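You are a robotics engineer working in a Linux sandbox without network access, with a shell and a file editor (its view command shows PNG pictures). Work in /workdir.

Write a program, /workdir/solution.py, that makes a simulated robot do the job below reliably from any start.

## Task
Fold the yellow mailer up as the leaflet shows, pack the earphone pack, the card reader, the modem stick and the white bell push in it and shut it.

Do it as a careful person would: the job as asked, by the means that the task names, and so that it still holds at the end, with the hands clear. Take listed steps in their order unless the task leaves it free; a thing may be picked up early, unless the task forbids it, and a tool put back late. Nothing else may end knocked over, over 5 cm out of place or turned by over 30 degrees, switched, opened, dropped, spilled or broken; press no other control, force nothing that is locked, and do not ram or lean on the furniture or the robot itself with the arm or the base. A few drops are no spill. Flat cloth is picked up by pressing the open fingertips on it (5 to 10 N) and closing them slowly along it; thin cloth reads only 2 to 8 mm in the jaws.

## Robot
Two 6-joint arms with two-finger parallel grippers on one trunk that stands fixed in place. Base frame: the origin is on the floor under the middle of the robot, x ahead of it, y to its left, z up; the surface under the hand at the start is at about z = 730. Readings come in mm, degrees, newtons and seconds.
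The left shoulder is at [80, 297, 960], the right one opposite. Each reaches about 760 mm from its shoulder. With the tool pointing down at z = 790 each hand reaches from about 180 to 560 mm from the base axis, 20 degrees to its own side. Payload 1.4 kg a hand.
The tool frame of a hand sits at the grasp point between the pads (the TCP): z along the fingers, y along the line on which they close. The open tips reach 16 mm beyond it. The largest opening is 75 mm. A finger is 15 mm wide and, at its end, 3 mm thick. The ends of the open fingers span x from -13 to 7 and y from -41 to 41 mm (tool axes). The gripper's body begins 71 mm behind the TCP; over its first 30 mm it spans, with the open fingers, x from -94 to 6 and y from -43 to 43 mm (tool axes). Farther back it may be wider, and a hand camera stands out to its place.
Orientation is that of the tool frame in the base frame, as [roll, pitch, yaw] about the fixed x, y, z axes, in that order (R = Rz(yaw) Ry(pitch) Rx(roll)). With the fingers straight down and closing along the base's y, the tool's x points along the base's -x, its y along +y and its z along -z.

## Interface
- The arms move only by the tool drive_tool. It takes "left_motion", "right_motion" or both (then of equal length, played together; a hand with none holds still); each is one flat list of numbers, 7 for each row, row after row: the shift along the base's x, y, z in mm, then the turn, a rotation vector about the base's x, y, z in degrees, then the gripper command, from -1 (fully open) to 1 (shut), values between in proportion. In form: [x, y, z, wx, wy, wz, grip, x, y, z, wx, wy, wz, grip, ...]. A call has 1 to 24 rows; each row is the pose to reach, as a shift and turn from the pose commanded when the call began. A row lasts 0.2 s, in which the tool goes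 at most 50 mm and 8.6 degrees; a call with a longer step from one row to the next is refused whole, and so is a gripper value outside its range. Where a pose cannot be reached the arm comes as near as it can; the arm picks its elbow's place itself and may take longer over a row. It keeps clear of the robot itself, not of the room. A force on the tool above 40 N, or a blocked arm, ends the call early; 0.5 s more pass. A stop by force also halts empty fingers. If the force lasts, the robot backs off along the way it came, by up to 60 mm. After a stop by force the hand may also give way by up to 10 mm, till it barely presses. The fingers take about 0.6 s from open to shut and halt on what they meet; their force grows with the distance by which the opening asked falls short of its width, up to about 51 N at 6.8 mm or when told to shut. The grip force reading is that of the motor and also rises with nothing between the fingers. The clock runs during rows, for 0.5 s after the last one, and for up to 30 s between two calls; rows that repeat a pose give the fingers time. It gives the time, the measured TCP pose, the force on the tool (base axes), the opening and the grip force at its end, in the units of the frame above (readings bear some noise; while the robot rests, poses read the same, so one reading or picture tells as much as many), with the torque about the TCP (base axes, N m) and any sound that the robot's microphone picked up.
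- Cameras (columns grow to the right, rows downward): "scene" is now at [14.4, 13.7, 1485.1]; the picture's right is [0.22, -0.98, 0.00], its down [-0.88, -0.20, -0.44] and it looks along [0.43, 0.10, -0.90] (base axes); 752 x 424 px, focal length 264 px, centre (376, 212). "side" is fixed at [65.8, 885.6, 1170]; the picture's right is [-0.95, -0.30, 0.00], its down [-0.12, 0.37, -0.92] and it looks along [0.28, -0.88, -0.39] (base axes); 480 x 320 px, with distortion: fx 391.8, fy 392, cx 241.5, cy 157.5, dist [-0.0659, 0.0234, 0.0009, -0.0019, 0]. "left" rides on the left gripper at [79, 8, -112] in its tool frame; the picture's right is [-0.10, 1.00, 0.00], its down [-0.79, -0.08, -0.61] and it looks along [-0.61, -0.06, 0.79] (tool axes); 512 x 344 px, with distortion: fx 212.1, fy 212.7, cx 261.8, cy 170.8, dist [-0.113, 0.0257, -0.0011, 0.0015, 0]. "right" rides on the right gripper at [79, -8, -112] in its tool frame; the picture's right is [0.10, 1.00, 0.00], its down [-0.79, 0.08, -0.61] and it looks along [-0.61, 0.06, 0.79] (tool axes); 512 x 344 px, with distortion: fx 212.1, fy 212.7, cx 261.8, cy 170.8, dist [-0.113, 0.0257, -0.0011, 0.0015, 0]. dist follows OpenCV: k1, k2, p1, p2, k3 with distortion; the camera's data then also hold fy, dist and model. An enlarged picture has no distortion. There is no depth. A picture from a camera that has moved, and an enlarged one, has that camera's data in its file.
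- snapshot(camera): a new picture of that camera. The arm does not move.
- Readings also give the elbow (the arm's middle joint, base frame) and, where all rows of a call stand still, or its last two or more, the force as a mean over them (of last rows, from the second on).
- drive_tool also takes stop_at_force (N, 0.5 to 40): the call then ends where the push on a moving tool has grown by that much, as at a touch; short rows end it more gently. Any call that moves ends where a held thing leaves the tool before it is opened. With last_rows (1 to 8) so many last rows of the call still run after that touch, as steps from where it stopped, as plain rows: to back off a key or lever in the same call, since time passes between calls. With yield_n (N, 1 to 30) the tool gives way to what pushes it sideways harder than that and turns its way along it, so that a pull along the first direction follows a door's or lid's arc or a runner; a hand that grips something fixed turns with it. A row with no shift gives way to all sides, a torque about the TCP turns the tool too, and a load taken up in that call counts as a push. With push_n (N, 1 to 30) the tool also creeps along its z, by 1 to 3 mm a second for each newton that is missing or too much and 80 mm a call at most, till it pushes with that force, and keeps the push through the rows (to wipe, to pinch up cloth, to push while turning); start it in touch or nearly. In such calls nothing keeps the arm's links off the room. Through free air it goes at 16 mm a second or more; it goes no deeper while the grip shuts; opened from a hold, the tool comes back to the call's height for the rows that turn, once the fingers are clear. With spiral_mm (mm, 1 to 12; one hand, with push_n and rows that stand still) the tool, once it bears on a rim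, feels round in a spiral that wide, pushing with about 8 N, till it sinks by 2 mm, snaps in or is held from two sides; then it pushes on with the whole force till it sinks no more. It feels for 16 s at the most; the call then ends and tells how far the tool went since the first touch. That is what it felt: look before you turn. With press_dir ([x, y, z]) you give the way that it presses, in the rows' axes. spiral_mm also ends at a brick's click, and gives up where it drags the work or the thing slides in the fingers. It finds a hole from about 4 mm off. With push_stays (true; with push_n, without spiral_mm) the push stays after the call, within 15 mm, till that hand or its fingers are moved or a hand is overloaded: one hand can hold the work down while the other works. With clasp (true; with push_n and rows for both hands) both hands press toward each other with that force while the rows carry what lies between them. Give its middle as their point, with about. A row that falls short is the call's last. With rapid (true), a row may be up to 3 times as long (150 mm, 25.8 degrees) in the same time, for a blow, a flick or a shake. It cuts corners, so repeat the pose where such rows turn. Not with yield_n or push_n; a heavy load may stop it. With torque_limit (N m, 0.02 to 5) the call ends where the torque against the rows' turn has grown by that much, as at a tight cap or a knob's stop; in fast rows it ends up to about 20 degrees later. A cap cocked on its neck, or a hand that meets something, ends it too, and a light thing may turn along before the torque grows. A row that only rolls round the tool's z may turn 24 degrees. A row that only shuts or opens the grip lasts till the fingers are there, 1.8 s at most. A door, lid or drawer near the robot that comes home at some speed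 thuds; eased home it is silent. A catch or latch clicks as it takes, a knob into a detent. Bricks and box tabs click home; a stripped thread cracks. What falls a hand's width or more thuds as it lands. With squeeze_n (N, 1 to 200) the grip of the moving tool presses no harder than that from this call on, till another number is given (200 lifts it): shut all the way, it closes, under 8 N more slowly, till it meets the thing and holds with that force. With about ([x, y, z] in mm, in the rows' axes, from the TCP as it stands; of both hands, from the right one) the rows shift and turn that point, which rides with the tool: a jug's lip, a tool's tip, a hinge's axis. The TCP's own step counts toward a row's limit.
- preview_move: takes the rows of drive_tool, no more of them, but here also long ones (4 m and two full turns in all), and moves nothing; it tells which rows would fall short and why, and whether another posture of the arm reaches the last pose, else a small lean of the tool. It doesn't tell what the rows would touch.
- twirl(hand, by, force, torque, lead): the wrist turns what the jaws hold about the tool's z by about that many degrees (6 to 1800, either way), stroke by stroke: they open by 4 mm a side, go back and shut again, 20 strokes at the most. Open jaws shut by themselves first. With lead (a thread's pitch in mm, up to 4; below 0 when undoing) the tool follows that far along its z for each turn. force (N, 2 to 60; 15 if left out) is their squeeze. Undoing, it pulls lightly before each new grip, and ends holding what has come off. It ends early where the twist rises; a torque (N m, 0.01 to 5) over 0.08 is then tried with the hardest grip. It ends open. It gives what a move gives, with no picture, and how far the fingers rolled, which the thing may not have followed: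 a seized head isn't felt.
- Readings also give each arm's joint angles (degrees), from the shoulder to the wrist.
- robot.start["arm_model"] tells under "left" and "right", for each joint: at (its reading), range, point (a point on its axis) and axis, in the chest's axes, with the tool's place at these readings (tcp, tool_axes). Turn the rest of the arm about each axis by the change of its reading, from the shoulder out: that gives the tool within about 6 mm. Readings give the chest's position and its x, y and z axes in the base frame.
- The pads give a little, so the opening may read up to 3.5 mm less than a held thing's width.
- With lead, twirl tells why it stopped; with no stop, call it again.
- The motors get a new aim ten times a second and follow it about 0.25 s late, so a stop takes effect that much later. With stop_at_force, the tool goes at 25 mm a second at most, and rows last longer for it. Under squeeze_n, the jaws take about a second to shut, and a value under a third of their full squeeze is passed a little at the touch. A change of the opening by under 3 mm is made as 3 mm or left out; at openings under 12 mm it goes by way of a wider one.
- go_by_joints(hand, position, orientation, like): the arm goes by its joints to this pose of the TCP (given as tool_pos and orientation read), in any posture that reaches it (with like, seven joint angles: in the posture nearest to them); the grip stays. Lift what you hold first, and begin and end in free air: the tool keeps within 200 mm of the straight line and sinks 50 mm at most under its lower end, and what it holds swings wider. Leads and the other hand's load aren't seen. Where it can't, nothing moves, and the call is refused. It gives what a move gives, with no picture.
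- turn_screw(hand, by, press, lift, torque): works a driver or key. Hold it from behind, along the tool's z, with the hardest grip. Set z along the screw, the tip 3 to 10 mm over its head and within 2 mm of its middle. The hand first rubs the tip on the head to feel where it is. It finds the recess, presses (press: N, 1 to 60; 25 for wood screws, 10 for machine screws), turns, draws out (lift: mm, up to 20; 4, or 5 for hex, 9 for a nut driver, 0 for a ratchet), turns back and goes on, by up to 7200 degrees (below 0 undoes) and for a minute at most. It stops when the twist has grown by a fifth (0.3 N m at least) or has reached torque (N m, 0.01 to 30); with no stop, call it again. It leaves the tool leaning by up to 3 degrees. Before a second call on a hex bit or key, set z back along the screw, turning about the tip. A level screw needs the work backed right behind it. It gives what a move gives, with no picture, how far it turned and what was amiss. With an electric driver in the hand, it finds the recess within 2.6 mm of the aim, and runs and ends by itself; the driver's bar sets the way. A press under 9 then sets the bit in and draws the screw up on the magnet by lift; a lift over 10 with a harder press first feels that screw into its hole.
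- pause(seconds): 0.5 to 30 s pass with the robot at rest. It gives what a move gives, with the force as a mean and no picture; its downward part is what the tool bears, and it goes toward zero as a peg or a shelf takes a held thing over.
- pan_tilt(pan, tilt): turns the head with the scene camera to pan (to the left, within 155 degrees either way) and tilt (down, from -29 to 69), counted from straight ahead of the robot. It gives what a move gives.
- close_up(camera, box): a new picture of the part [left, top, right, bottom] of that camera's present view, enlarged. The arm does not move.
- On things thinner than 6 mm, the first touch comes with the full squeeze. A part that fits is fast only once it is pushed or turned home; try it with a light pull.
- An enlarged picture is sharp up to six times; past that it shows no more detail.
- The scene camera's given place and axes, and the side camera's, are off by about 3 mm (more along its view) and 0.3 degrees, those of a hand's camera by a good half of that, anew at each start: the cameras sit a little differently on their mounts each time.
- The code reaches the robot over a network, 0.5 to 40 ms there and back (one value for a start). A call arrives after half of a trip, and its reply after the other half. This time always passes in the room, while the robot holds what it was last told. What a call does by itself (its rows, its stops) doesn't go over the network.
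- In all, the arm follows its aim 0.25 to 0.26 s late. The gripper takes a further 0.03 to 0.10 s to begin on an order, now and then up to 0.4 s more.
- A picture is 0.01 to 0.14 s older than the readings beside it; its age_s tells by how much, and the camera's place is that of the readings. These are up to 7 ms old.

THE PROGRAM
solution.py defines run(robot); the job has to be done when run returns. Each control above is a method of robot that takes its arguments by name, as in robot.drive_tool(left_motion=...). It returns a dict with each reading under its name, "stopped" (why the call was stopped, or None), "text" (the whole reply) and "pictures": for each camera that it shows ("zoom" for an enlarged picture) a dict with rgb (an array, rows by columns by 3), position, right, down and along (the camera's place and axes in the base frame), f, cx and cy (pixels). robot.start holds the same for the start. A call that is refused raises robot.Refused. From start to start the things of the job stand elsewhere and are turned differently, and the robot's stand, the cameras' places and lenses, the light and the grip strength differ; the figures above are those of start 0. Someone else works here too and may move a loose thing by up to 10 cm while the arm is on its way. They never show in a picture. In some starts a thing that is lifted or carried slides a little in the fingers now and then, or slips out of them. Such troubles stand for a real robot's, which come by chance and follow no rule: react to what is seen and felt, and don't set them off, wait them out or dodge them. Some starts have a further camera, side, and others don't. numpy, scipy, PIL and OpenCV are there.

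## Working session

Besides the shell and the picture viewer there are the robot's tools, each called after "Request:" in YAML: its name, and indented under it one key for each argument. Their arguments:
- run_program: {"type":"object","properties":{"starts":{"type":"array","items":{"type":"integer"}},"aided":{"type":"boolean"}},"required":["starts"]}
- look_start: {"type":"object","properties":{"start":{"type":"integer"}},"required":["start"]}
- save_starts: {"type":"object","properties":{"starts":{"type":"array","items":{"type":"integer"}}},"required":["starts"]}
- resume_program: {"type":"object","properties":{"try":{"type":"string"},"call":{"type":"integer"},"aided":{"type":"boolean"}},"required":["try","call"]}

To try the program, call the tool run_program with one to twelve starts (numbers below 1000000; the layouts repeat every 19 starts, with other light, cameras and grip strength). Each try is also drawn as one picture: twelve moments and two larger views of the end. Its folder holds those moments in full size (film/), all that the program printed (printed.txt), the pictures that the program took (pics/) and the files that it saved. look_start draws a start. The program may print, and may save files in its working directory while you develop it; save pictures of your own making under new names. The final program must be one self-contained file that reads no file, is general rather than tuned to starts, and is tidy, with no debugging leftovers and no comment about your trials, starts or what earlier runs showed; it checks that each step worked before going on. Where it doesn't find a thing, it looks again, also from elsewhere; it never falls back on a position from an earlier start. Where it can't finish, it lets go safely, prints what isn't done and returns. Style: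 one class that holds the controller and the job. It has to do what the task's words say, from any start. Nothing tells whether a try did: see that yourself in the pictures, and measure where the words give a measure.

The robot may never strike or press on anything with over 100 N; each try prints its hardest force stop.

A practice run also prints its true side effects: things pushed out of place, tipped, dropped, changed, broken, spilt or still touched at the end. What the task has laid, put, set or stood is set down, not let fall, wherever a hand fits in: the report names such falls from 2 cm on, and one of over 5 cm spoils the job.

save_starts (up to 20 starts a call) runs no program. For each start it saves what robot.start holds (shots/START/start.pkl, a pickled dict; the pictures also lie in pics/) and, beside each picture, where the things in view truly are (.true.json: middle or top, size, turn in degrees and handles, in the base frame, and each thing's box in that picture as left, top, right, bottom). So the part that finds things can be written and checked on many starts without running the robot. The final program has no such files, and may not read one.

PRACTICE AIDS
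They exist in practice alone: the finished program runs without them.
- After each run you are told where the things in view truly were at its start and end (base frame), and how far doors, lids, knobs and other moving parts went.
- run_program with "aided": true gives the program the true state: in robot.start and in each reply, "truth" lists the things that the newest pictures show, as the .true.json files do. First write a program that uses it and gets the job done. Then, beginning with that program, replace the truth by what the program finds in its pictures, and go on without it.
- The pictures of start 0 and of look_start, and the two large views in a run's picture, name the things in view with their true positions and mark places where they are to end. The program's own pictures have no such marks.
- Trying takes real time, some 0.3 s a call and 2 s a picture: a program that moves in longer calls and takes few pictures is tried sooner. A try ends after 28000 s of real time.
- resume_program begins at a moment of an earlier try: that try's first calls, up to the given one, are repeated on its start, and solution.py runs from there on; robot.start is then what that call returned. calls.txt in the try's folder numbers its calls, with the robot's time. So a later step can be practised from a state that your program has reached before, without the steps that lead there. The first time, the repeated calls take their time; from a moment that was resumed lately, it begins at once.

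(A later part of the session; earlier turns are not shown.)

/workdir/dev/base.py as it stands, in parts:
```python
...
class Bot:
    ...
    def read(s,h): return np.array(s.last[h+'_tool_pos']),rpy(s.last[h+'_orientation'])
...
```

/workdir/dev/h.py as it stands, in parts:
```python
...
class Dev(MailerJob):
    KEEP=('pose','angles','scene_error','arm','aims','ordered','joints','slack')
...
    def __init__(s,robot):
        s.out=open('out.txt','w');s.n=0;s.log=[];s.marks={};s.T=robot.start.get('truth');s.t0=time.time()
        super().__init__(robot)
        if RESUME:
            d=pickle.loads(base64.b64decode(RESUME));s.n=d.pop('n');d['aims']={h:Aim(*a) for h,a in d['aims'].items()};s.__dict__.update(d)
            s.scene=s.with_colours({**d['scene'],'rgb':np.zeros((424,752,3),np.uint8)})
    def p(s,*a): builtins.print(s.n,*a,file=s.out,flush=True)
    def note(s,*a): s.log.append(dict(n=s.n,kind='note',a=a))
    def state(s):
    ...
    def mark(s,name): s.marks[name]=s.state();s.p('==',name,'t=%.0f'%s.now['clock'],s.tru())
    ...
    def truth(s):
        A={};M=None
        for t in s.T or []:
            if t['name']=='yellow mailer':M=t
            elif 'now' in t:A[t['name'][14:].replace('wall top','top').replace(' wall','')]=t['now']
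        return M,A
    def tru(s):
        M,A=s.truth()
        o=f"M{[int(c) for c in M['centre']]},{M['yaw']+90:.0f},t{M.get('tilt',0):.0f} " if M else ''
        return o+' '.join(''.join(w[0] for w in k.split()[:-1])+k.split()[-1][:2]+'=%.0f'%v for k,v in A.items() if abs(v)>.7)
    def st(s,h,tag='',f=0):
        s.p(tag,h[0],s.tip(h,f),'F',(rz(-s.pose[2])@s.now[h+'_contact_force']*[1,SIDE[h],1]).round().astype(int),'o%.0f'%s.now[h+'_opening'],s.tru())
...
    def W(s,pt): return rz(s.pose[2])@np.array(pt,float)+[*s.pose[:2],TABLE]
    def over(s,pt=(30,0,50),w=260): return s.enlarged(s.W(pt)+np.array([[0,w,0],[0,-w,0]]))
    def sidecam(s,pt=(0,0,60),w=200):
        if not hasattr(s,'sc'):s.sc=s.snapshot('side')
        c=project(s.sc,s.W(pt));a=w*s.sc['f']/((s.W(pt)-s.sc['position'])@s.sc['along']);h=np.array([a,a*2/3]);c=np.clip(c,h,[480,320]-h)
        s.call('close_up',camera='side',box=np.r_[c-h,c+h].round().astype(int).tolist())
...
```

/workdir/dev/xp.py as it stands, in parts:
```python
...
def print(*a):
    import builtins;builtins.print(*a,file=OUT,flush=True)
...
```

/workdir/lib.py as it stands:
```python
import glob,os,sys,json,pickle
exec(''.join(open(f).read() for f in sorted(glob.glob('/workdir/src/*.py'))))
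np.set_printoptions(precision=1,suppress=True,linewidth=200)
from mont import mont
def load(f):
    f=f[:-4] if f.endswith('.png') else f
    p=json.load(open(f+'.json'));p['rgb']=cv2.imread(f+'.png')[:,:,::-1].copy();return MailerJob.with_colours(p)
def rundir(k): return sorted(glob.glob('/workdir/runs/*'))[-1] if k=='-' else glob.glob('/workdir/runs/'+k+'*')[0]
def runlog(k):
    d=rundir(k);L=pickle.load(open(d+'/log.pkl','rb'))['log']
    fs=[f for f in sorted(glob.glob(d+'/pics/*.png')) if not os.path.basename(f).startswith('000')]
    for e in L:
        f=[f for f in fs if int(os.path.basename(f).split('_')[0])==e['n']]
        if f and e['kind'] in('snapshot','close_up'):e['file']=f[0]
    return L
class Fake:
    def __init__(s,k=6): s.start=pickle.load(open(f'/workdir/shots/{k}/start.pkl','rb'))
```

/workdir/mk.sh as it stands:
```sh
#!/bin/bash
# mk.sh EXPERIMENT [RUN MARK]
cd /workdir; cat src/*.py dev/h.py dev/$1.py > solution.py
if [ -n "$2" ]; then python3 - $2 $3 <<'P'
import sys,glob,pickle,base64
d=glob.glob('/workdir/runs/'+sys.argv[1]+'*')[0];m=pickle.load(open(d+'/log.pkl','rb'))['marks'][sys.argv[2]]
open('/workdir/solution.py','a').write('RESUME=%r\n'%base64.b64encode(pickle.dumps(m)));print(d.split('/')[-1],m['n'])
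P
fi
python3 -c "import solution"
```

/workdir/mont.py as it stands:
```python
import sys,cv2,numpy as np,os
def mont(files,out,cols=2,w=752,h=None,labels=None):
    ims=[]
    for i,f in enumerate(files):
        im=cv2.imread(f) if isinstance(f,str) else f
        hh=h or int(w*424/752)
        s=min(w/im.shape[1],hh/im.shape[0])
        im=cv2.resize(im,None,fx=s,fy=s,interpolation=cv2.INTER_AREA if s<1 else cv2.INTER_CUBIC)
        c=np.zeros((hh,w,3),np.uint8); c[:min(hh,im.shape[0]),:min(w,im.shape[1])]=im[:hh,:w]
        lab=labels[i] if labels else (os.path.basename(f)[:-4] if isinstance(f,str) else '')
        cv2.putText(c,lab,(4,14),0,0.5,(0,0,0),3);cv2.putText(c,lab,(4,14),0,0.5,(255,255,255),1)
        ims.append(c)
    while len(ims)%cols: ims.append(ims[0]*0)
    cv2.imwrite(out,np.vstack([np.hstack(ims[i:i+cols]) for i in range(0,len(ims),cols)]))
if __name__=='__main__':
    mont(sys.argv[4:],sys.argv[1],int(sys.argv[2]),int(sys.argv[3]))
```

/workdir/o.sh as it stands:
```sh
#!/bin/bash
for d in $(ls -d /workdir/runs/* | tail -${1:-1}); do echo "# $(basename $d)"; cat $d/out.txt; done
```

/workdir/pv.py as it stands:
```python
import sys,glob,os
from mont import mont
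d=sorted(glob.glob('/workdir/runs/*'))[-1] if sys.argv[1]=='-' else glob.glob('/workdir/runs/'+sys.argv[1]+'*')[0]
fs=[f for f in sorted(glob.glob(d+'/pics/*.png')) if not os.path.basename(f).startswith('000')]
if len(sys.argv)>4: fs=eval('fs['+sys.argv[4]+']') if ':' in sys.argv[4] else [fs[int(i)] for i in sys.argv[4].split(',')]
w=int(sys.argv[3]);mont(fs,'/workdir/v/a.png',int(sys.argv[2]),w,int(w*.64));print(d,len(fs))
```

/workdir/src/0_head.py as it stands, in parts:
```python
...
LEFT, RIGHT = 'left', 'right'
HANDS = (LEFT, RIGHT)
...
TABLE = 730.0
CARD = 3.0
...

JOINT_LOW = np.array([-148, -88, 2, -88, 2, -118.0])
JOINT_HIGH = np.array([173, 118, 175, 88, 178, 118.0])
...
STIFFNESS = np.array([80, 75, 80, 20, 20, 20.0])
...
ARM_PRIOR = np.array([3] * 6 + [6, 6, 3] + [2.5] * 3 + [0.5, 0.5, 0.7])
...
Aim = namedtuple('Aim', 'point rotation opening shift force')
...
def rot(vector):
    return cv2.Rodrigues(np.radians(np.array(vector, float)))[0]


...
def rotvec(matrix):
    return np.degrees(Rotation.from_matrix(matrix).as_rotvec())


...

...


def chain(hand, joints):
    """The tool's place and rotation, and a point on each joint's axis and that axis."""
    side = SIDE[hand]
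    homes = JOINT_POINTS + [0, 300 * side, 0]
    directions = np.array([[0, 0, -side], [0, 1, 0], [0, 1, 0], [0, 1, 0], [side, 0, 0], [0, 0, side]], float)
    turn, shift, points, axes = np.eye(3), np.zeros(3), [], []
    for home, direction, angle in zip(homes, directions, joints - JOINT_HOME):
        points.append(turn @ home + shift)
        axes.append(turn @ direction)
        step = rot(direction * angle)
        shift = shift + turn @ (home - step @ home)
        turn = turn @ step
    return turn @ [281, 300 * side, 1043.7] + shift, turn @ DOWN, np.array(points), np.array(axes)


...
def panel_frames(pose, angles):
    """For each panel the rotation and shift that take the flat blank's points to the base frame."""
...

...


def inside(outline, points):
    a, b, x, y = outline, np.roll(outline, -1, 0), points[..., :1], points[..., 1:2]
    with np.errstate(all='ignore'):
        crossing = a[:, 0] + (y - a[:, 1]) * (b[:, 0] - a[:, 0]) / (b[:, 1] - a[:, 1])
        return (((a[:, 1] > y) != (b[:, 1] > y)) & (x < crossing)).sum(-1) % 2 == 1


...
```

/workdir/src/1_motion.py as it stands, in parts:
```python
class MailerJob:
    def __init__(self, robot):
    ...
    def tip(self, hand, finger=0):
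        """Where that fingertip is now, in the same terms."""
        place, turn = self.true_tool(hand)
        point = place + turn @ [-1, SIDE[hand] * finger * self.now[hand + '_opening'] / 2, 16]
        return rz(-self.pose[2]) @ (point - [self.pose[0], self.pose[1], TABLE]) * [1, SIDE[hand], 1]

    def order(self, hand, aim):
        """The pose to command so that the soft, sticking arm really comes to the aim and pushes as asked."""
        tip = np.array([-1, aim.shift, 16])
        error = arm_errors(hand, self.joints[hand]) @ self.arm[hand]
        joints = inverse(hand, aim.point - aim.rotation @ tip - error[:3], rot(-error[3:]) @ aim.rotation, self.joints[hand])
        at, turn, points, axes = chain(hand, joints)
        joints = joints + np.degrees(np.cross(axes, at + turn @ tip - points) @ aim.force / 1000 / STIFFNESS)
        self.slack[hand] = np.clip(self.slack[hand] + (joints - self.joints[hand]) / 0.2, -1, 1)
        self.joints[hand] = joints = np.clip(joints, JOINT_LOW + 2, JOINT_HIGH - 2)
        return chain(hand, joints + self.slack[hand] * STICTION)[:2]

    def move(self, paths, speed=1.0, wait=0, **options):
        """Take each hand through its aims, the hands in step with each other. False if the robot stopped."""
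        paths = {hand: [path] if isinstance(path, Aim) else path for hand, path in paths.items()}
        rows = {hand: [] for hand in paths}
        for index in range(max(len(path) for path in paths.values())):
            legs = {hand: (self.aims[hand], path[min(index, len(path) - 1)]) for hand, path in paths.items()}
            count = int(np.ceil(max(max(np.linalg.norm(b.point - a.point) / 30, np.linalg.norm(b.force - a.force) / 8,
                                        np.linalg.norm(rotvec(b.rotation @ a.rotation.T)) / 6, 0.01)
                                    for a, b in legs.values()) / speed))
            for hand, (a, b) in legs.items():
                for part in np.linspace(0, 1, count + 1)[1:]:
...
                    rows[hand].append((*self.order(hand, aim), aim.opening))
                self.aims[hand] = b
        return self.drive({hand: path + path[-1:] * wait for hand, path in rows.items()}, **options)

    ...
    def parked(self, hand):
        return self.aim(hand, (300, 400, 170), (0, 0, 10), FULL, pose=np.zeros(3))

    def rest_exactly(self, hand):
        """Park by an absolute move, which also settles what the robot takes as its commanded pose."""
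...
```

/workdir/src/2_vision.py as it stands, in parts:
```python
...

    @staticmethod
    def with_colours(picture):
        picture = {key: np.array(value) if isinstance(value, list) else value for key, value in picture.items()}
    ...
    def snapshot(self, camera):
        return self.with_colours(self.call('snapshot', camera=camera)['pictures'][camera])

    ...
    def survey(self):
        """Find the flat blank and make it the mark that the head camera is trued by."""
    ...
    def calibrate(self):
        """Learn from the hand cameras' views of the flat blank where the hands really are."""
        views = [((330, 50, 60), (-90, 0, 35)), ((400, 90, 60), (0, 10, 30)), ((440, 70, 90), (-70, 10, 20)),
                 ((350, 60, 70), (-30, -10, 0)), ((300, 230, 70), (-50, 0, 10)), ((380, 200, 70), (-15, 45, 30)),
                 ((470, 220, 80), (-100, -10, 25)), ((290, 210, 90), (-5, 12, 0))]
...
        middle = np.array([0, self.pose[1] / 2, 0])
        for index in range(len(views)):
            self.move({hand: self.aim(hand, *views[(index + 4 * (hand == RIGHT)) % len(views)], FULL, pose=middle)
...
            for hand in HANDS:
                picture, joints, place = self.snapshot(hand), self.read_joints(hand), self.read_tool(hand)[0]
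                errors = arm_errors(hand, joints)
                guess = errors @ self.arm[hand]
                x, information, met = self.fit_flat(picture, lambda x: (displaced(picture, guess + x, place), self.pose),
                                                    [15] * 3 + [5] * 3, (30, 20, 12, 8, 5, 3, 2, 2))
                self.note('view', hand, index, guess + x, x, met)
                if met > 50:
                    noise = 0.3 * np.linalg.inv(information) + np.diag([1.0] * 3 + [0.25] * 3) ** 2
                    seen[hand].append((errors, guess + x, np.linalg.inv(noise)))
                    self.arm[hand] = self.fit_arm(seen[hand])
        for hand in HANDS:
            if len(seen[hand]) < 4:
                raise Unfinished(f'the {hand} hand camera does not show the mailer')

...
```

```bash
cd /workdir; python3 - <<'E'
import re
s=open('src/0_head.py').read()
s=s.replace("STICTION = np.array([0.28, 0.8, 0.65, 0.5, 0.44, 0.42])","STICTION = np.array([0.24, 0.74, 0.57, 0.48, 0.44, 0.48])")
s=s.replace('''def chain(hand, joints):''','''def between(a, b, part):
    """The aim that lies this part of the way from one aim to another."""
    turn = rot(part * rotvec(b.rotation @ a.rotation.T)) @ a.rotation
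    return Aim(*[u + part * (v - u) for u, v in zip(a, b)])._replace(rotation=turn)


def chain(hand, joints):''',1)
s=s.replace('''def inside(outline, points):''','''def on_panel(name, angles, x, y, gap=0.0):
    """A point of the flat blank on a panel's outer face, or a gap off it, in the mailer's frame."""
    turn, shift = panel_frames(np.zeros(3), angles)[name]
    return turn @ [x, y, -CARD / 2 - gap] + shift - [0, 0, TABLE]


def inside(outline, points):''',1)
open('src/0_head.py','w').write(s)
s=open('src/1_motion.py').read()
s=s.replace('''        self.stiction = {hand: STICTION.copy() for hand in HANDS}
        self.sag = {hand: np.zeros(6) for hand in HANDS}
''','')
s=s.replace("self.slack[hand] * self.stiction[hand] - self.sag[hand])","self.slack[hand] * STICTION)")
s=s.replace('''                turn = rotvec(b.rotation @ a.rotation.T)
''','').replace('''                    aim = Aim(*[u + part * (v - u) for u, v in zip(a, b)])._replace(rotation=rot(part * turn) @ a.rotation)
''','''                    aim = between(a, b, part)
''')
open('src/1_motion.py','w').write(s)
s=open('src/2_vision.py').read()
s=s.replace("seen, lags = {hand: [] for hand in HANDS}, {hand: [] for hand in HANDS}","seen = {hand: [] for hand in HANDS}")
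s=s.replace("                lags[hand].append((joints - self.joints[hand], self.slack[hand]))\n","")
s=s[:s.index("            lag, slack = (np.array")]+"\n"+s[s.index("    @staticmethod\n    def fit_arm"):]
s=s.replace(", and how the joints stick.",".").replace("pose=middle)\n                       for hand in HANDS}, wait=2)","pose=middle)\n                       for hand in HANDS}, speed=2, wait=1)")
open('src/2_vision.py','w').write(s)
s=open('dev/h.py').read().replace("'stiction','sag',","")
s=s.replace("    def W(s,pt)","""    def cheat(s):
        s.over();M,A=s.truth()
        if not hasattr(s,'off'):s.off=s.pose-[*M['centre'][:2],M['yaw']+90]
        if M:s.pose=np.array([*M['centre'][:2],M['yaw']+90])+s.off
        s.angles.update(A);s.p('look',s.tru())
    def W(s,pt)""").replace("    def __init__(s,robot):","    MORE=('off',)\n    def __init__(s,robot):")
open('dev/h.py','w').write(s)
E
cat > src/3_job.py <<'E'
    # ------------------------------------------------------------------ holding and sliding

    def raised(self, aim, height):
        return aim._replace(point=aim.point + [0, 0, height], force=np.zeros(3))

    def backed_off(self, aim, distance):
        return aim._replace(point=aim.point - distance * aim.rotation[:, 2], force=np.zeros(3))

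    def hold(self, hand, x, y, angles, opening, push=22):
        """Press the card onto the table with both fingertips."""
        aim = self.aim(hand, (x, y, CARD), angles, opening)
        self.move({hand: [self.backed_off(aim, 110), self.backed_off(aim, 20)]}, speed=2)
        return self.move({hand: [aim._replace(force=np.array([0, 0, -2.0])), aim._replace(force=np.array([0, 0, -push]))]})

    def let_go(self, hand):
        aim = self.aims[hand]
        self.move({hand: [aim._replace(force=aim.force * part) for part in (0.6, 0.3, 0.1)]
                   + [self.raised(aim, 4), self.backed_off(aim, 25), self.backed_off(aim, 110)]})

    def park(self, *hands):
        self.move({hand: self.parked(hand) for hand in hands}, speed=2)

    def slide(self, hand, pose, x, y, angles, opening):
        self.hold(hand, x, y, angles, opening, 13)
        self.move({hand: self.aim(hand, (x, y, CARD), angles, opening, force=(0, 0, -13), pose=pose)}, speed=0.5)
        self.let_go(hand)
        self.pose = np.array(pose, float)

    # ------------------------------------------------------------------ folding

    def pry(self, hand, hinge, panel, edge, outward, angles, opening, finger, push, top):
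        """Lift a flap that lies on the table by the grip of a pad on its edge, and swing it up to an angle."""
        outward = np.array([*outward, 0.0])

        def aim(point, force=(0, 0, 0)):
            return self.aim(hand, point, angles, opening, finger, force)

        start = np.array([*edge, 0.0])
        self.move({hand: [self.backed_off(aim(start + 12 * outward), 110), aim(start + 12 * outward + [0, 0, 15])]}, speed=2)
        self.move({hand: [aim(start + 12 * outward, (0, 0, -3)), aim(start, (0, 0, -3) - 4 * outward),
                          aim(start, (0, 0, -2) - push * outward)]}, wait=1)
        self.st(hand, 'pushed', finger)
        path = []
        for angle, part in ((3, 1), (7, 1), (12, 0.9), (20, 0.6), (30, 0.35), (42, 0.2), (55, 0.15), (68, 0.15), (80, 0.15)):
            point = on_panel(panel, {hinge: min(angle, top)}, *(start - outward * min(angle, 40) / 4)[:2])
            path.append(aim(point, np.array([0, 0, 1.5 * part]) - part * push * outward))
            if angle >= top:
                break
        for a in path:
            self.move({hand: a}); self.st(hand, 'up', finger)

    def swing(self, hand, hinge, panel, place, keys, finger=0, gap=0.0, push=0.0):
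        """Aims that take a fingertip round with a panel. keys: (hinge angle, hand angles, opening)."""
        aims = [self.aim(hand, (0, 0, 0), angles, opening, finger) for _, angles, opening in keys]
        path = []
        for (low, *_), (high, *_), a, b in zip(keys, keys[1:], aims, aims[1:]):
            for part in np.linspace(0, 1, int(np.ceil(abs(high - low) / 14)) + 1)[bool(path):]:
                folds = {**self.angles, hinge: low + part * (high - low)}
                point, inward = on_panel(panel, folds, *place, gap), on_panel(panel, folds, *place, gap - 1)
                there = self.aim(hand, point, (0, 0, 0), force=push * (inward - point))
                path.append(between(a, b, part)._replace(point=there.point, force=there.force))
        return path

E
cat > dev/x2.py <<'E'
def experiment(s):
    L,R=LEFT,RIGHT
    for h in HANDS:s.rest_exactly(h)
    s.survey();s.cheat();s.calibrate();s.park(*HANDS);s.mark('cal')
    s.slide(R,(300,0,0),20,20,(-90,0,25),75);s.cheat();s.mark('slid')
    s.hold(R,-10,25,(-90,0,30),75);s.st(R,'hold')
    s.pry(L,'back','left wing',(228.5,113),(.944,.331),(-70,12,30),75,1,7,68)
    s.sidecam()
    a=s.aims[L];s.move({L:[s.aim(L,(200,125,150),(-70,12,30),75,1),s.aim(L,(215,220,150),(-70,12,30),75,1)]});s.let_go(R);s.park(*HANDS);s.cheat();s.mark('B')
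E
./mk.sh x2
```

```text
(no output)
```

Request:
run_program:
  starts: [6]
  aided: true

```text
start 6: the program ran to its end; ended at 54 s after 54 calls; force stops 1, the hardest at 40 N; side effects: none; picture: runs/012_start6/film.png
truly, at the start (base frame, mm): yellow mailer middle [389.0, -10.0, 731.0], turned -91.0 degrees; earphone pack middle [549.0, -370.0, 738.0], turned 3.0 degrees; yellow mailer inside top [393.0, -11.0, 733.0], turned -91.0 degrees; card reader middle [543.0, -234.0, 738.0], turned -74.0 degrees; modem stick middle [475.0, 277.0, 738.0], turned 90.0 degrees; white bell push middle [624.0, 239.0, 739.0], turned 139.0 degrees; yellow mailer right wall top middle [384.0, -175.0, 731.0], turned to 0.0 degrees (shut 90.0, open 0.0); yellow mailer right inner wall middle [384.0, -210.0, 731.0], turned to 0.0 degrees (shut 90.0, open 0.0); yellow mailer right outer wall middle [385.0, -140.0, 731.0], turned to 0.0 degrees (shut 90.0, open 0.0); yellow mailer right front ear middle [294.0, -130.0, 731.0], turned to -0.0 degrees (shut 90.0, open 0.0); yellow mailer right back ear middle [477.0, -135.0, 731.0], turned to 0.0 degrees (shut 90.0, open 0.0); yellow mailer front wall middle [296.0, -8.0, 731.0], turned to 0.0 degrees (shut 90.0, open 0.0); yellow mailer back wall middle [482.0, -13.0, 731.0], turned to -0.0 degrees (shut 90.0, open 0.0); yellow mailer right lid wing middle [571.0, -126.0, 731.0], turned to 0.0 degrees (shut 90.0, open 0.0); yellow mailer lid middle [573.0, -15.0, 731.0], turned to -0.0 degrees (shut 90.0, open 0.0); yellow mailer left front ear middle [300.0, 114.0, 731.0], turned to -0.0 degrees (shut 90.0, open 0.0)
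truly, at the end (base frame, mm): yellow mailer middle [355.0, 7.0, 732.0], turned -95.0 degrees; earphone pack middle [549.0, -370.0, 738.0], turned 3.0 degrees; yellow mailer inside top [359.0, 7.0, 733.0], turned -95.0 degrees; card reader middle [543.0, -234.0, 738.0], turned -74.0 degrees; modem stick middle [475.0, 277.0, 738.0], turned 90.0 degrees; white bell push middle [624.0, 239.0, 739.0], turned 139.0 degrees; yellow mailer left inner wall middle [371.0, 206.0, 732.0], turned to -0.0 degrees (shut 90.0, open 0.0); yellow mailer right inner wall middle [339.0, -191.0, 732.0], turned to -0.0 degrees (shut 90.0, open 0.0); yellow mailer left wall top middle [368.0, 172.0, 732.0], turned to -0.0 degrees (shut 90.0, open 0.0); yellow mailer right wall top middle [342.0, -157.0, 732.0], turned to 0.0 degrees (shut 90.0, open 0.0); yellow mailer left front ear middle [273.0, 137.0, 732.0], turned to 0.0 degrees (shut 90.0, open 0.0); yellow mailer left outer wall middle [365.0, 137.0, 732.0], turned to 0.0 degrees (shut 90.0, open 0.0); yellow mailer right outer wall middle [345.0, -122.0, 732.0], turned to 0.0 degrees (shut 90.0, open 0.0); yellow mailer right front ear middle [254.0, -108.0, 732.0], turned to 0.0 degrees (shut 90.0, open 0.0); yellow mailer right back ear middle [437.0, -122.0, 732.0], turned to 0.0 degrees (shut 90.0, open 0.0); yellow mailer left back ear middle [456.0, 122.0, 732.0], turned to 0.0 degrees (shut 90.0, open 0.0)
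truly, parts that move: yellow mailer right wall top turns from 90 (shut) to 0 (open) degrees: 0 at the start, 0 to 0 on the way, 0 at the end; yellow mailer right inner wall turns from 90 (shut) to 0 (open) degrees: 0 at the start, 0 to 0 on the way, -0 at the end; yellow mailer right outer wall turns from 90 (shut) to 0 (open) degrees: 0 at the start, 0 to 0 on the way, 0 at the end; yellow mailer right front ear turns from 90 (shut) to 0 (open) degrees: -0 at the start, -0 to -0 on the way, 0 at the end; yellow mailer right back ear turns from 90 (shut) to 0 (open) degrees: 0 at the start, 0 to 0 on the way, 0 at the end; yellow mailer front wall turns from 90 (shut) to 0 (open) degrees: 0 at the start, 0 to 0 on the way, 0 at the end; yellow mailer back wall turns from 90 (shut) to 0 (open) degrees: -0 at the start, -0 to 2.2 on the way, 0.1 at the end; yellow mailer right lid wing turns from 90 (shut) to 0 (open) degrees: 0 at the start, 0 to 0 on the way, -0 at the end
```

```bash
cd /workdir; ./o.sh; python3 pv.py - 3 500 -3:
```

```text
# 012_start6
6 look M[389, -10, 731],-1,t0 
31 == cal t=26 M[389, -10, 731],-1,t0 
33 STOP stopped in row 3 (right hand): the force on the tool passed its limit at 40 N (the readings are from after the stop); the commanded pose is now the measured one []
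36 look M[354, 6, 732],-4,t0 
36 == slid t=34 M[354, 6, 732],-4,t0 
38 hold r [-16.7  37.3  -2.1] F [-2  6 32] o75 M[355, 7, 731],-4,t0 
39 STOP None ["row 8 (row 8: the arm can't take that pose from this posture; short by 12.0 mm and 1.0 degrees)"]
40 pushed l [218.3 135.2   8.7] F [ 0  8 11] o75 M[355, 7, 731],-4,t0 
41 up l [221.2 129.3  12.9] F [5 6 1] o75 M[355, 7, 731],-5,t0 
42 up l [221.5 127.5  12.4] F [ 4  6 -1] o75 M[355, 7, 731],-5,t0 
43 up l [222.2 126.6  22.5] F [-3  6 -2] o75 M[355, 7, 731],-5,t0 llwi=3 ba=2 li=2
44 up l [201.5 108.2  41.5] F [15 -3 -3] o75 M[355, 7, 731],-5,t0 
45 up l [186.  108.   68.1] F [ 5 -1 -2] o75 M[355, 7, 731],-5,t0 
46 up l [169.6 109.3  94.7] F [15 -1  1] o75 M[355, 7, 731],-5,t0 
47 up l [143.8 108.7 119.4] F [13 -2  0] o75 M[355, 7, 731],-5,t0 
48 up l [113.6 109.2 138. ] F [11 -1  1] o75 M[355, 7, 731],-5,t0 
54 look M[355, 7, 732],-5,t0 
54 == B t=54 M[355, 7, 732],-5,t0 
54 end t=54 real=94
/workdir/runs/012_start6 3
```

View /workdir/v/a.png

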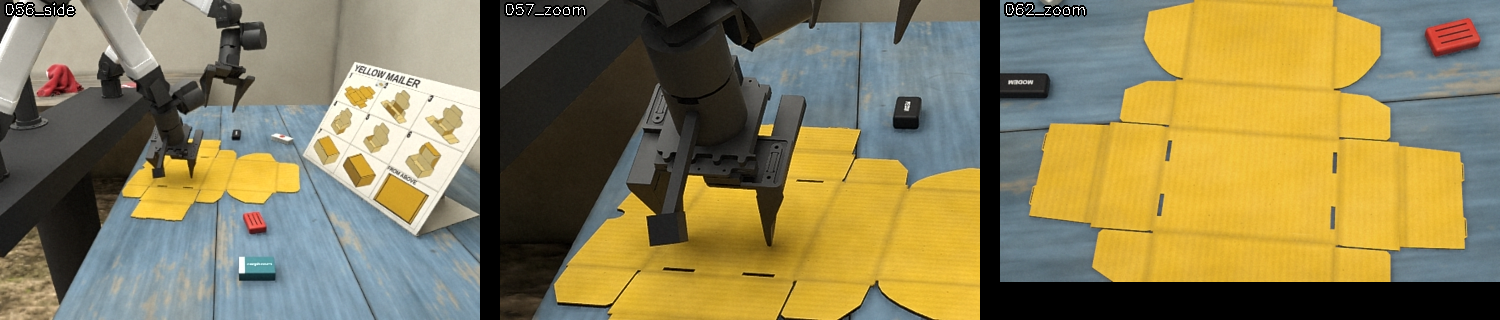

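```bash
cd /workdir; python3 - <<'E'
from lib import *
for e in runlog('012'):
    if e['kind']=='drive_tool' and e['n'] in(32,33,34,35,39,40,43):
        h='right' if e['n']<38 else 'left';print(e['n'],e['now']['clock'],e['now'][h+'_tool_pos'],e['now'][h+'_joint angles'],e['now'][h+'_contact_force'])
E
sed -n 36,46p runs/012_start6/calls.txt | cut -c1-200
```

```text
32 28.7 [405.8, -46.2, 768.4] [32.9, 39.3, 0.0, 102.8, 21.3, 69.5, -52.2] [1.5, 0.6, -1.5]
33 29.7 [403.6, -42.1, 753.2] [33.5, 41.7, 0.0, 102.6, 19.5, 69.6, -51.7] [-0.3, 0.4, 2.1]
34 31.6 [348.0, -21.4, 757.2] [42.6, 32.9, 0.0, 119.9, 2.7, 76.1, -43.9] [8.6, -0.8, 11.0]
35 33.8 [313.9, -67.6, 849.5] [38.2, 13.4, 0.0, 120.9, 28.2, 70.0, -48.8] [2.5, 3.7, -2.6]
39 38.6 [560.6, 134.0, 804.1] [12.2, 78.9, 0.0, 18.2, 78.3, 58.2, -56.3] [-6.2, 1.3, 1.5]
40 40.3 [546.3, 118.5, 758.1] [14.6, 85.8, 0.0, 14.6, 77.4, 60.0, -51.2] [1.1, 7.5, 10.9]
43 42.7 [548.9, 110.5, 770.0] [15.5, 77.8, 0.0, 27.9, 69.7, 60.6, -51.5] [-2.1, 6.5, -1.5]
36 33.8 s close_up
37 34.9 s drive_tool
38 36.3 s drive_tool
39 38.6 s drive_tool
40 40.3 s drive_tool
41 41.1 s drive_tool
42 41.9 s drive_tool
43 42.7 s drive_tool
44 43.5 s drive_tool
45 44.3 s drive_tool
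46 45.2 s drive_tool
```

```bash
cd /workdir; python3 - <<'E'
s=open('src/0_head.py').read()
s=s.replace("JOINT_LOW = np.array([-148, -88, 2,","JOINT_LOW = np.array([-148, -88, 18,")
open('src/0_head.py','w').write(s)
s=open('src/3_job.py').read()
s=s.replace('''        self.move({hand: [self.backed_off(aim, 110), self.backed_off(aim, 20)]}, speed=2)
        return self.move({hand: [aim._replace(force=np.array([0, 0, -2.0])), aim._replace(force=np.array([0, 0, -push]))]})
''','''        self.move({hand: [self.backed_off(aim, 110), self.backed_off(aim, 30), self.raised(aim, 12)]}, speed=2)
        self.move({hand: self.raised(aim, -4)}, speed=0.2)
        return self.move({hand: aim._replace(force=np.array([0, 0, -push]))}, speed=0.6)
''')
s=s.replace('''aim(start + 12 * outward + [0, 0, 15])]}, speed=2)
        self.move({hand: [aim(start + 12 * outward, (0, 0, -3)), aim(start, (0, 0, -3) - 4 * outward),
                          aim(start, (0, 0, -2) - push * outward)]}, wait=1)
''','''aim(start + 12 * outward + [0, 0, 12])]}, speed=2)
        self.move({hand: [aim(start + 12 * outward), aim(start + 12 * outward, (0, 0, -3)), aim(start, (0, 0, -3) - 3 * outward),
                          aim(start, (0, 0, -2) - push * outward)]}, speed=0.25, wait=1)
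''')
open('src/3_job.py','w').write(s)
s=open('dev/x2.py').read()
s=s.replace("    for h in HANDS:s.rest_exactly(h)\n    s.survey();s.cheat();s.calibrate();s.park(*HANDS);s.mark('cal')\n","")
open('dev/x2.py','w').write(s)
E
./mk.sh x2 012 cal
```

```text
012_start6 31
```

Request:
resume_program:
  try: "012_start6"
  call: 31
  aided: true

```text
start 6: the program ran to its end; ended at 57 s after 25 calls; force stops 0; side effects: none; picture: runs/013_start6/film.png
truly, at the start (base frame, mm): yellow mailer middle [389.0, -10.0, 731.0], turned -91.0 degrees; earphone pack middle [549.0, -370.0, 738.0], turned 3.0 degrees; yellow mailer inside top [393.0, -11.0, 733.0], turned -91.0 degrees; card reader middle [543.0, -234.0, 738.0], turned -74.0 degrees; modem stick middle [475.0, 277.0, 738.0], turned 90.0 degrees; white bell push middle [624.0, 239.0, 739.0], turned 139.0 degrees; yellow mailer right wall top middle [384.0, -175.0, 731.0], turned to 0.0 degrees (shut 90.0, open 0.0); yellow mailer right inner wall middle [384.0, -210.0, 731.0], turned to 0.0 degrees (shut 90.0, open 0.0); yellow mailer right outer wall middle [385.0, -140.0, 731.0], turned to 0.0 degrees (shut 90.0, open 0.0); yellow mailer right front ear middle [294.0, -130.0, 731.0], turned to -0.0 degrees (shut 90.0, open 0.0); yellow mailer right back ear middle [477.0, -135.0, 731.0], turned to 0.0 degrees (shut 90.0, open 0.0); yellow mailer front wall middle [296.0, -8.0, 731.0], turned to 0.0 degrees (shut 90.0, open 0.0); yellow mailer back wall middle [482.0, -13.0, 731.0], turned to -0.0 degrees (shut 90.0, open 0.0); yellow mailer right lid wing middle [571.0, -126.0, 731.0], turned to 0.0 degrees (shut 90.0, open 0.0); yellow mailer lid middle [573.0, -15.0,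 731.0], turned to -0.0 degrees (shut 90.0, open 0.0); yellow mailer left front ear middle [300.0, 114.0, 731.0], turned to -0.0 degrees (shut 90.0, open 0.0)
truly, at the end (base frame, mm): yellow mailer middle [350.0, 4.0, 731.0], turned -95.0 degrees; earphone pack middle [549.0, -370.0, 738.0], turned 3.0 degrees; yellow mailer inside top [354.0, 4.0, 733.0], turned -95.0 degrees; card reader middle [543.0, -234.0, 738.0], turned -74.0 degrees; modem stick middle [475.0, 277.0, 738.0], turned 90.0 degrees; white bell push middle [624.0, 239.0, 739.0], turned 139.0 degrees; yellow mailer right inner wall middle [334.0, -195.0, 732.0], turned to -0.0 degrees (shut 90.0, open 0.0); yellow mailer left inner wall middle [367.0, 202.0, 732.0], turned to -0.0 degrees (shut 90.0, open 0.0); yellow mailer right wall top middle [337.0, -160.0, 732.0], turned to -0.0 degrees (shut 90.0, open 0.0); yellow mailer left wall top middle [364.0, 168.0, 732.0], turned to -0.0 degrees (shut 90.0, open 0.0); yellow mailer left front ear middle [269.0, 133.0, 732.0], turned to 0.0 degrees (shut 90.0, open 0.0); yellow mailer right outer wall middle [340.0, -126.0, 732.0], turned to 0.0 degrees (shut 90.0, open 0.0); yellow mailer left outer wall middle [361.0, 134.0, 732.0], turned to 0.0 degrees (shut 90.0, open 0.0); yellow mailer right front ear middle [249.0, -111.0, 732.0], turned to 0.0 degrees (shut 90.0, open 0.0); yellow mailer right back ear middle [432.0, -125.0, 732.0], turned to 0.0 degrees (shut 90.0, open 0.0); yellow mailer left back ear middle [452.0, 119.0, 732.0], turned to 0.0 degrees (shut 90.0, open 0.0)
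truly, parts that move: yellow mailer right wall top turns from 90 (shut) to 0 (open) degrees: 0 at the start, 0 to 0 on the way, -0 at the end; yellow mailer right inner wall turns from 90 (shut) to 0 (open) degrees: 0 at the start, 0 to 0 on the way, -0 at the end; yellow mailer right outer wall turns from 90 (shut) to 0 (open) degrees: 0 at the start, 0 to 0 on the way, 0 at the end; yellow mailer right front ear turns from 90 (shut) to 0 (open) degrees: -0 at the start, -0 to -0 on the way, 0 at the end; yellow mailer right back ear turns from 90 (shut) to 0 (open) degrees: 0 at the start, 0 to 0 on the way, 0 at the end; yellow mailer front wall turns from 90 (shut) to 0 (open) degrees: 0 at the start, 0 to 0.1 on the way, 0.1 at the end; yellow mailer back wall turns from 90 (shut) to 0 (open) degrees: -0 at the start, -0 to 2.9 on the way, 0.3 at the end; yellow mailer right lid wing turns from 90 (shut) to 0 (open) degrees: 0 at the start, 0 to 0.2 on the way, 0.2 at the end
```

```bash
cd /workdir; ./o.sh; python3 pv.py - 3 500 -3:
```

```text
# 013_start6
37 look M[350, 4, 732],-5,t0 
37 == slid t=35 M[350, 4, 732],-5,t0 
40 hold r [-14.1  30.   -1.1] F [ 1  3 28] o75 M[350, 4, 731],-5,t0 
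42 pushed l [227.5 115.5   9.7] F [ 0  5 13] o75 M[350, 4, 731],-5,t0 
43 up l [226.1 114.2  11.7] F [5 3 5] o75 M[350, 4, 731],-5,t0 
44 up l [223.2 113.5  12.7] F [ 4  4 -1] o75 M[350, 4, 731],-5,t0 
45 up l [225.3 113.8  25.1] F [-1  4 -1] o75 M[350, 4, 731],-5,t0 llwi=1 ba=3 li=2
46 up l [210.9 110.6  52.6] F [ 6 -1  0] o75 M[350, 4, 731],-5,t0 llwi=1
47 up l [191.2 110.4  72. ] F [11 -1 -1] o75 M[350, 4, 731],-5,t0 llwi=1
48 up l [174.3 109.3 100.8] F [13 -2  0] o75 M[350, 4, 731],-5,t0 llwi=1
49 up l [149.  108.3 125.6] F [10 -1  2] o75 M[350, 4, 731],-5,t0 llwi=1
50 up l [117.1 106.5 144.7] F [8 0 2] o75 M[350, 4, 731],-5,t0 
56 look M[350, 4, 731],-5,t0 
56 == B t=57 M[350, 4, 731],-5,t0 
56 end t=57 real=73
/workdir/runs/013_start6 3
```

```bash
cd /workdir; cat > dev/x3.py <<'E'
def experiment(s):
    L,R=LEFT,RIGHT;sg=-1
    for ang,o,N in(((-90,0,25),75,13),((-90,0,25),75,24),((-90,0,0),75,13),((-90,0,0),75,6),((-90,0,40),75,13),((0,0,0),75,13),((0,45,0),30,13),((0,0,0),0,13)):
        f=1 if ang[1] else 0
        a=s.aim(R,(10,40,3),ang,o,f);s.move({R:s.raised(a,15)},speed=2);s.move({R:s.raised(a,-4)},speed=.2);s.move({R:a._replace(force=np.array([0,0,-N]))},speed=.6)
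        s.snapshot(R);t0=s.tip(R,f);m0=s.truth()[0];out=''
        for d in(30,60):
            s.move({R:s.aim(R,(10+sg*d,40,3),ang,o,f,force=(0,0,-N))},speed=.4);m=s.truth()[0]
            out+=f" | hand {(s.tip(R,f)-t0)[:2]} card {np.subtract(m['centre'],m0['centre'])[:2]} F {np.array(s.now['right_contact_force'])}"
        s.p(ang,o,N,out);s.move({R:s.raised(s.aims[R],20)});s.pose=np.array([*s.truth()[0]['centre'][:2],s.truth()[0]['yaw']+90])+s.off;sg=-sg
E
./mk.sh x3 012 cal
```

```text
012_start6 31
```

Request:
resume_program:
  try: "012_start6"
  call: 31
  aided: true

```text
start 6: the program ran to its end; ended at 83 s after 56 calls; force stops 0; side effects: none; picture: runs/014_start6/film.png
truly, at the start (base frame, mm): yellow mailer middle [389.0, -10.0, 731.0], turned -91.0 degrees; earphone pack middle [549.0, -370.0, 738.0], turned 3.0 degrees; yellow mailer inside top [393.0, -11.0, 733.0], turned -91.0 degrees; card reader middle [543.0, -234.0, 738.0], turned -74.0 degrees; modem stick middle [475.0, 277.0, 738.0], turned 90.0 degrees; white bell push middle [624.0, 239.0, 739.0], turned 139.0 degrees; yellow mailer right wall top middle [384.0, -175.0, 731.0], turned to 0.0 degrees (shut 90.0, open 0.0); yellow mailer right inner wall middle [384.0, -210.0, 731.0], turned to 0.0 degrees (shut 90.0, open 0.0); yellow mailer right outer wall middle [385.0, -140.0, 731.0], turned to 0.0 degrees (shut 90.0, open 0.0); yellow mailer right front ear middle [294.0, -130.0, 731.0], turned to -0.0 degrees (shut 90.0, open 0.0); yellow mailer right back ear middle [477.0, -135.0, 731.0], turned to 0.0 degrees (shut 90.0, open 0.0); yellow mailer front wall middle [296.0, -8.0, 731.0], turned to 0.0 degrees (shut 90.0, open 0.0); yellow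 mailer back wall middle [482.0, -13.0, 731.0], turned to -0.0 degrees (shut 90.0, open 0.0); yellow mailer right lid wing middle [571.0, -126.0, 731.0], turned to 0.0 degrees (shut 90.0, open 0.0); yellow mailer lid middle [573.0, -15.0, 731.0], turned to -0.0 degrees (shut 90.0, open 0.0); yellow mailer left front ear middle [300.0, 114.0, 731.0], turned to -0.0 degrees (shut 90.0, open 0.0)
truly, at the end (base frame, mm): yellow mailer middle [346.0, -13.0, 732.0], turned -94.0 degrees; earphone pack middle [549.0, -370.0, 738.0], turned 3.0 degrees; yellow mailer inside top [350.0, -14.0, 733.0], turned -94.0 degrees; card reader middle [543.0, -234.0, 738.0], turned -74.0 degrees; modem stick middle [475.0, 277.0, 738.0], turned 90.0 degrees; white bell push middle [624.0, 239.0, 739.0], turned 139.0 degrees; yellow mailer back wall middle [439.0, -20.0, 732.0], turned to -0.0 degrees (shut 90.0, open 0.0); yellow mailer right back ear middle [429.0, -142.0, 732.0], turned to 0.0 degrees (shut 90.0, open 0.0); yellow mailer right outer wall middle [337.0, -143.0, 732.0], turned to 0.0 degrees (shut 90.0, open 0.0); yellow mailer right wall top middle [334.0, -178.0, 732.0], turned to -0.0 degrees (shut 90.0, open 0.0); yellow mailer front wall middle [254.0, -6.0, 732.0], turned to 0.0 degrees (shut 90.0, open 0.0); yellow mailer lid middle [530.0, -27.0, 731.0], turned to 0.0 degrees (shut 90.0, open 0.0); yellow mailer right lid wing middle [523.0, -137.0, 732.0], turned to 0.0 degrees (shut 90.0, open 0.0); yellow mailer right front ear middle [246.0, -129.0, 732.0], turned to 0.0 degrees (shut 90.0, open 0.0); yellow mailer right inner wall middle [331.0, -212.0, 732.0], turned to 0.0 degrees (shut 90.0, open 0.0); yellow mailer left back ear middle [447.0,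 102.0, 732.0], turned to 0.0 degrees (shut 90.0, open 0.0)
truly, parts that move: yellow mailer right wall top turns from 90 (shut) to 0 (open) degrees: 0 at the start, 0 to 0 on the way, -0 at the end; yellow mailer right inner wall turns from 90 (shut) to 0 (open) degrees: 0 at the start, 0 to 0 on the way, 0 at the end; yellow mailer right outer wall turns from 90 (shut) to 0 (open) degrees: 0 at the start, 0 to 0.1 on the way, 0 at the end; yellow mailer right front ear turns from 90 (shut) to 0 (open) degrees: -0 at the start, -0 to -0 on the way, 0 at the end; yellow mailer right back ear turns from 90 (shut) to 0 (open) degrees: 0 at the start, 0 to 0 on the way, 0 at the end; yellow mailer front wall turns from 90 (shut) to 0 (open) degrees: 0 at the start, 0 to 0.1 on the way, 0 at the end; yellow mailer back wall turns from 90 (shut) to 0 (open) degrees: -0 at the start, -0 to -0 on the way, -0 at the end; yellow mailer right lid wing turns from 90 (shut) to 0 (open) degrees: 0 at the start, 0 to 0 on the way, 0 at the end
```

```bash
cd /workdir; ./o.sh
```

```text
# 014_start6
37 (-90, 0, 25) 75 13  | hand [-2.6 -0.6] card [0. 0.] F [ 7.3 -1.5 11.9] | hand [-19.9  -4.5] card [-11.   3.] F [8.6 0.  9.3]
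44 (-90, 0, 25) 75 24  | hand [ 5.3 -0.4] card [0. 0.] F [-10.2  -1.6  32. ] | hand [7.8 0.2] card [0. 0.] F [-11.4  -1.9  34.9]
51 (-90, 0, 0) 75 13  | hand [-4.7 -1.2] card [-3.  1.] F [ 9.   1.9 12.3] | hand [-26.2  -3.8] card [-18.   3.] F [ 9.5  3.4 11.5]
58 (-90, 0, 0) 75 6  | hand [11.   2.2] card [ 6. -2.] F [-7.5 -2.6  7.4] | hand [37.9  2.9] card [23. -8.] F [-9.1 -3.2  8.5]
65 (-90, 0, 40) 75 13  | hand [-3.   0.4] card [0. 0.] F [ 7.3 -1.5 10.9] | hand [-22.3  -2.2] card [-12.   4.] F [ 7.1 -3.1 11.2]
72 (0, 0, 0) 75 13  | hand [1.4 1. ] card [0. 0.] F [-8.3 -0.3 13.2] | hand [5.9 2.5] card [ 2. -1.] F [-7.5  0.6 13.3]
79 (0, 45, 0) 30 13  | hand [-5.8 -0.2] card [-3.  0.] F [ 7.4 -0.5  6.8] | hand [-32.4   0.6] card [-25.   2.] F [ 5.8 -1.1  6.5]
86 (0, 0, 0) 0 13  | hand [2.9 2.1] card [0. 0.] F [-7.6 -0.7 13.9] | hand [7.7 4.4] card [ 2. -2.] F [-10.8   0.2  14.7]
87 end t=83 real=130
```

```bash
cd /workdir; python3 - <<'E'
s=open('src/3_job.py').read()
a=s.index("    def hold(");b=s.index("    # ------------------------------------------------------------------ folding")
s=s[:a]+'''    def press(self, aims, push):
        """Come down gently on the card and press it onto the table."""
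        self.move({hand: [self.backed_off(aim, 110), self.backed_off(aim, 30), self.raised(aim, 12)]
                   for hand, aim in aims.items()}, speed=2)
        self.move({hand: self.raised(aim, -4) for hand, aim in aims.items()}, speed=0.2)
        return self.move({hand: aim._replace(force=np.array([0, 0, -push])) for hand, aim in aims.items()}, speed=0.6)

    def hold(self, hand, x, y, angles, opening, push=18):
        return self.press({hand: self.aim(hand, (x, y, CARD), angles, opening)}, push)

    def let_go(self, *hands):
        aims = {hand: self.aims[hand] for hand in hands}
        self.move({hand: [aim._replace(force=aim.force * part) for part in (0.5, 0.2)]
                   + [self.raised(aim, 6), self.backed_off(aim, 30), self.backed_off(aim, 110)] for hand, aim in aims.items()})

    def park(self, *hands):
        self.move({hand: self.parked(hand) for hand in hands}, speed=2)

    def slide(self, pose, x, y):
        """Drag the mailer over the table to a pose, under a fingertip of each hand."""
        def aims(at):
            return {hand: self.aim(hand, (x, y, CARD), (-60, 0, 25), pose=at) for hand in HANDS}

        start, push = self.pose, 5
        self.press(aims(start), push)
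        stages = [aims(start + part * (pose - start)) for part in np.linspace(0, 1, 5)]
        paths = {hand: [] for hand in HANDS}
        for before, after in zip(stages, stages[1:]):
            for hand in HANDS:
                way = after[hand].point - before[hand].point
                force = push * (0.9 * way / max(np.linalg.norm(way), 1) - [0, 0, 1])
                paths[hand] += [before[hand]._replace(force=force), after[hand]._replace(force=force)]
        self.move(paths, speed=0.5)
        self.let_go(*HANDS)
        self.pose = np.array(pose, float)

'''+s[b:]
open('src/3_job.py','w').write(s)
s=open('dev/x2.py').read()
s=s.replace("s.slide(R,(300,0,0),20,20,(-90,0,25),75);","s.slide(np.array([300,0,0.]),20,120);")
open('dev/x2.py','w').write(s)
E
./mk.sh x2 012 cal
```

```text
012_start6 31
```

Request:
resume_program:
  try: "012_start6"
  call: 31
  aided: true

```text
start 6: the program ran to its end; ended at 57 s after 25 calls; force stops 0; side effects: none; picture: runs/015_start6/film.png
truly, at the start (base frame, mm): yellow mailer middle [389.0, -10.0, 731.0], turned -91.0 degrees; earphone pack middle [549.0, -370.0, 738.0], turned 3.0 degrees; yellow mailer inside top [393.0, -11.0, 733.0], turned -91.0 degrees; card reader middle [543.0, -234.0, 738.0], turned -74.0 degrees; modem stick middle [475.0, 277.0, 738.0], turned 90.0 degrees; white bell push middle [624.0, 239.0, 739.0], turned 139.0 degrees; yellow mailer right wall top middle [384.0, -175.0, 731.0], turned to 0.0 degrees (shut 90.0, open 0.0); yellow mailer right inner wall middle [384.0, -210.0, 731.0], turned to 0.0 degrees (shut 90.0, open 0.0); yellow mailer right outer wall middle [385.0, -140.0, 731.0], turned to 0.0 degrees (shut 90.0, open 0.0); yellow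 mailer right front ear middle [294.0, -130.0, 731.0], turned to -0.0 degrees (shut 90.0, open 0.0); yellow mailer right back ear middle [477.0, -135.0, 731.0], turned to 0.0 degrees (shut 90.0, open 0.0); yellow mailer front wall middle [296.0, -8.0, 731.0], turned to 0.0 degrees (shut 90.0, open 0.0); yellow mailer back wall middle [482.0, -13.0, 731.0], turned to -0.0 degrees (shut 90.0, open 0.0); yellow mailer right lid wing middle [571.0, -126.0, 731.0], turned to 0.0 degrees (shut 90.0, open 0.0); yellow mailer lid middle [573.0, -15.0, 731.0], turned to -0.0 degrees (shut 90.0, open 0.0); yellow mailer left front ear middle [300.0, 114.0, 731.0], turned to -0.0 degrees (shut 90.0, open 0.0)
truly, at the end (base frame, mm): yellow mailer middle [323.0, 0.0, 731.0], turned -90.0 degrees; earphone pack middle [549.0, -370.0, 738.0], turned 3.0 degrees; yellow mailer inside top [327.0, 0.0, 733.0], turned -90.0 degrees; card reader middle [543.0, -234.0, 738.0], turned -74.0 degrees; modem stick middle [475.0, 277.0, 738.0], turned 90.0 degrees; white bell push middle [624.0, 239.0, 739.0], turned 139.0 degrees; yellow mailer right inner wall middle [324.0, -199.0, 732.0], turned to -0.0 degrees (shut 90.0, open 0.0); yellow mailer left inner wall middle [323.0, 199.0, 732.0], turned to -0.0 degrees (shut 90.0, open 0.0); yellow mailer right wall top middle [324.0, -165.0, 732.0], turned to 0.1 degrees (shut 90.0, open 0.0); yellow mailer left wall top middle [323.0, 165.0, 732.0], turned to 0.1 degrees (shut 90.0, open 0.0); yellow mailer right outer wall middle [324.0, -130.0, 732.0], turned to 0.0 degrees (shut 90.0, open 0.0); yellow mailer left outer wall middle [323.0, 130.0, 732.0], turned to 0.0 degrees (shut 90.0, open 0.0); yellow mailer right front ear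 middle [232.0, -123.0, 732.0], turned to 0.0 degrees (shut 90.0, open 0.0); yellow mailer left front ear middle [231.0, 122.0, 732.0], turned to 0.0 degrees (shut 90.0, open 0.0); yellow mailer right back ear middle [415.0, -122.0, 732.0], turned to 0.0 degrees (shut 90.0, open 0.0); yellow mailer left back ear middle [414.0, 122.0, 732.0], turned to 0.0 degrees (shut 90.0, open 0.0)
truly, parts that move: yellow mailer right wall top turns from 90 (shut) to 0 (open) degrees: 0 at the start, 0 to 0.1 on the way, 0.1 at the end; yellow mailer right inner wall turns from 90 (shut) to 0 (open) degrees: 0 at the start, 0 to 0 on the way, -0 at the end; yellow mailer right outer wall turns from 90 (shut) to 0 (open) degrees: 0 at the start, 0 to 0 on the way, 0 at the end; yellow mailer right front ear turns from 90 (shut) to 0 (open) degrees: -0 at the start, -0 to -0 on the way, 0 at the end; yellow mailer right back ear turns from 90 (shut) to 0 (open) degrees: 0 at the start, 0 to 0 on the way, 0 at the end; yellow mailer front wall turns from 90 (shut) to 0 (open) degrees: 0 at the start, 0 to 0 on the way, 0 at the end; yellow mailer back wall turns from 90 (shut) to 0 (open) degrees: -0 at the start, -0 to 5.5 on the way, 0.3 at the end; yellow mailer right lid wing turns from 90 (shut) to 0 (open) degrees: 0 at the start, 0 to 0 on the way, -0 at the end
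```

```bash
cd /workdir; ./o.sh; python3 pv.py - 3 500 -3:
```

```text
# 015_start6
37 look M[323, 0, 732],0,t0 
37 == slid t=36 M[323, 0, 732],0,t0 
40 hold r [-13.8  29.3   2.9] F [ 3  2 26] o75 M[323, 0, 731],0,t0 
42 pushed l [234.2 110.9   5.6] F [5 2 4] o75 M[323, 0, 731],0,t0 
43 up l [228.5 107.9   7.6] F [-1  4 -1] o75 M[323, 0, 731],0,t0 
44 up l [227.8 107.9  19.5] F [13  1 -2] o75 M[323, 0, 731],0,t0 llwi=1 li=2 ba=3
45 up l [226.5 108.1  31.8] F [12  1 -3] o75 M[323, 0, 731],0,t0 llwi=2 li=4 ba=6
46 up l [201.1 111.8  48. ] F [ 9 -1 -3] o75 M[323, 0, 731],0,t0 llwi=1
47 up l [189.  109.5  73.6] F [13 -1 -2] o75 M[323, 0, 731],0,t0 llwi=1
48 up l [174.8 107.6 101.8] F [ 4 -2 -2] o75 M[323, 0, 731],0,t0 llwi=1
49 up l [148.  108.7 126.7] F [ 5 -1 -1] o75 M[323, 0, 731],0,t0 llwi=1
50 up l [116.8 107.5 143.9] F [ 8 -2  1] o75 M[323, 0, 731],0,t0 
56 look M[323, 0, 731],0,t0 
56 == B t=57 M[323, 0, 731],0,t0 
56 end t=57 real=70
/workdir/runs/015_start6 3
```

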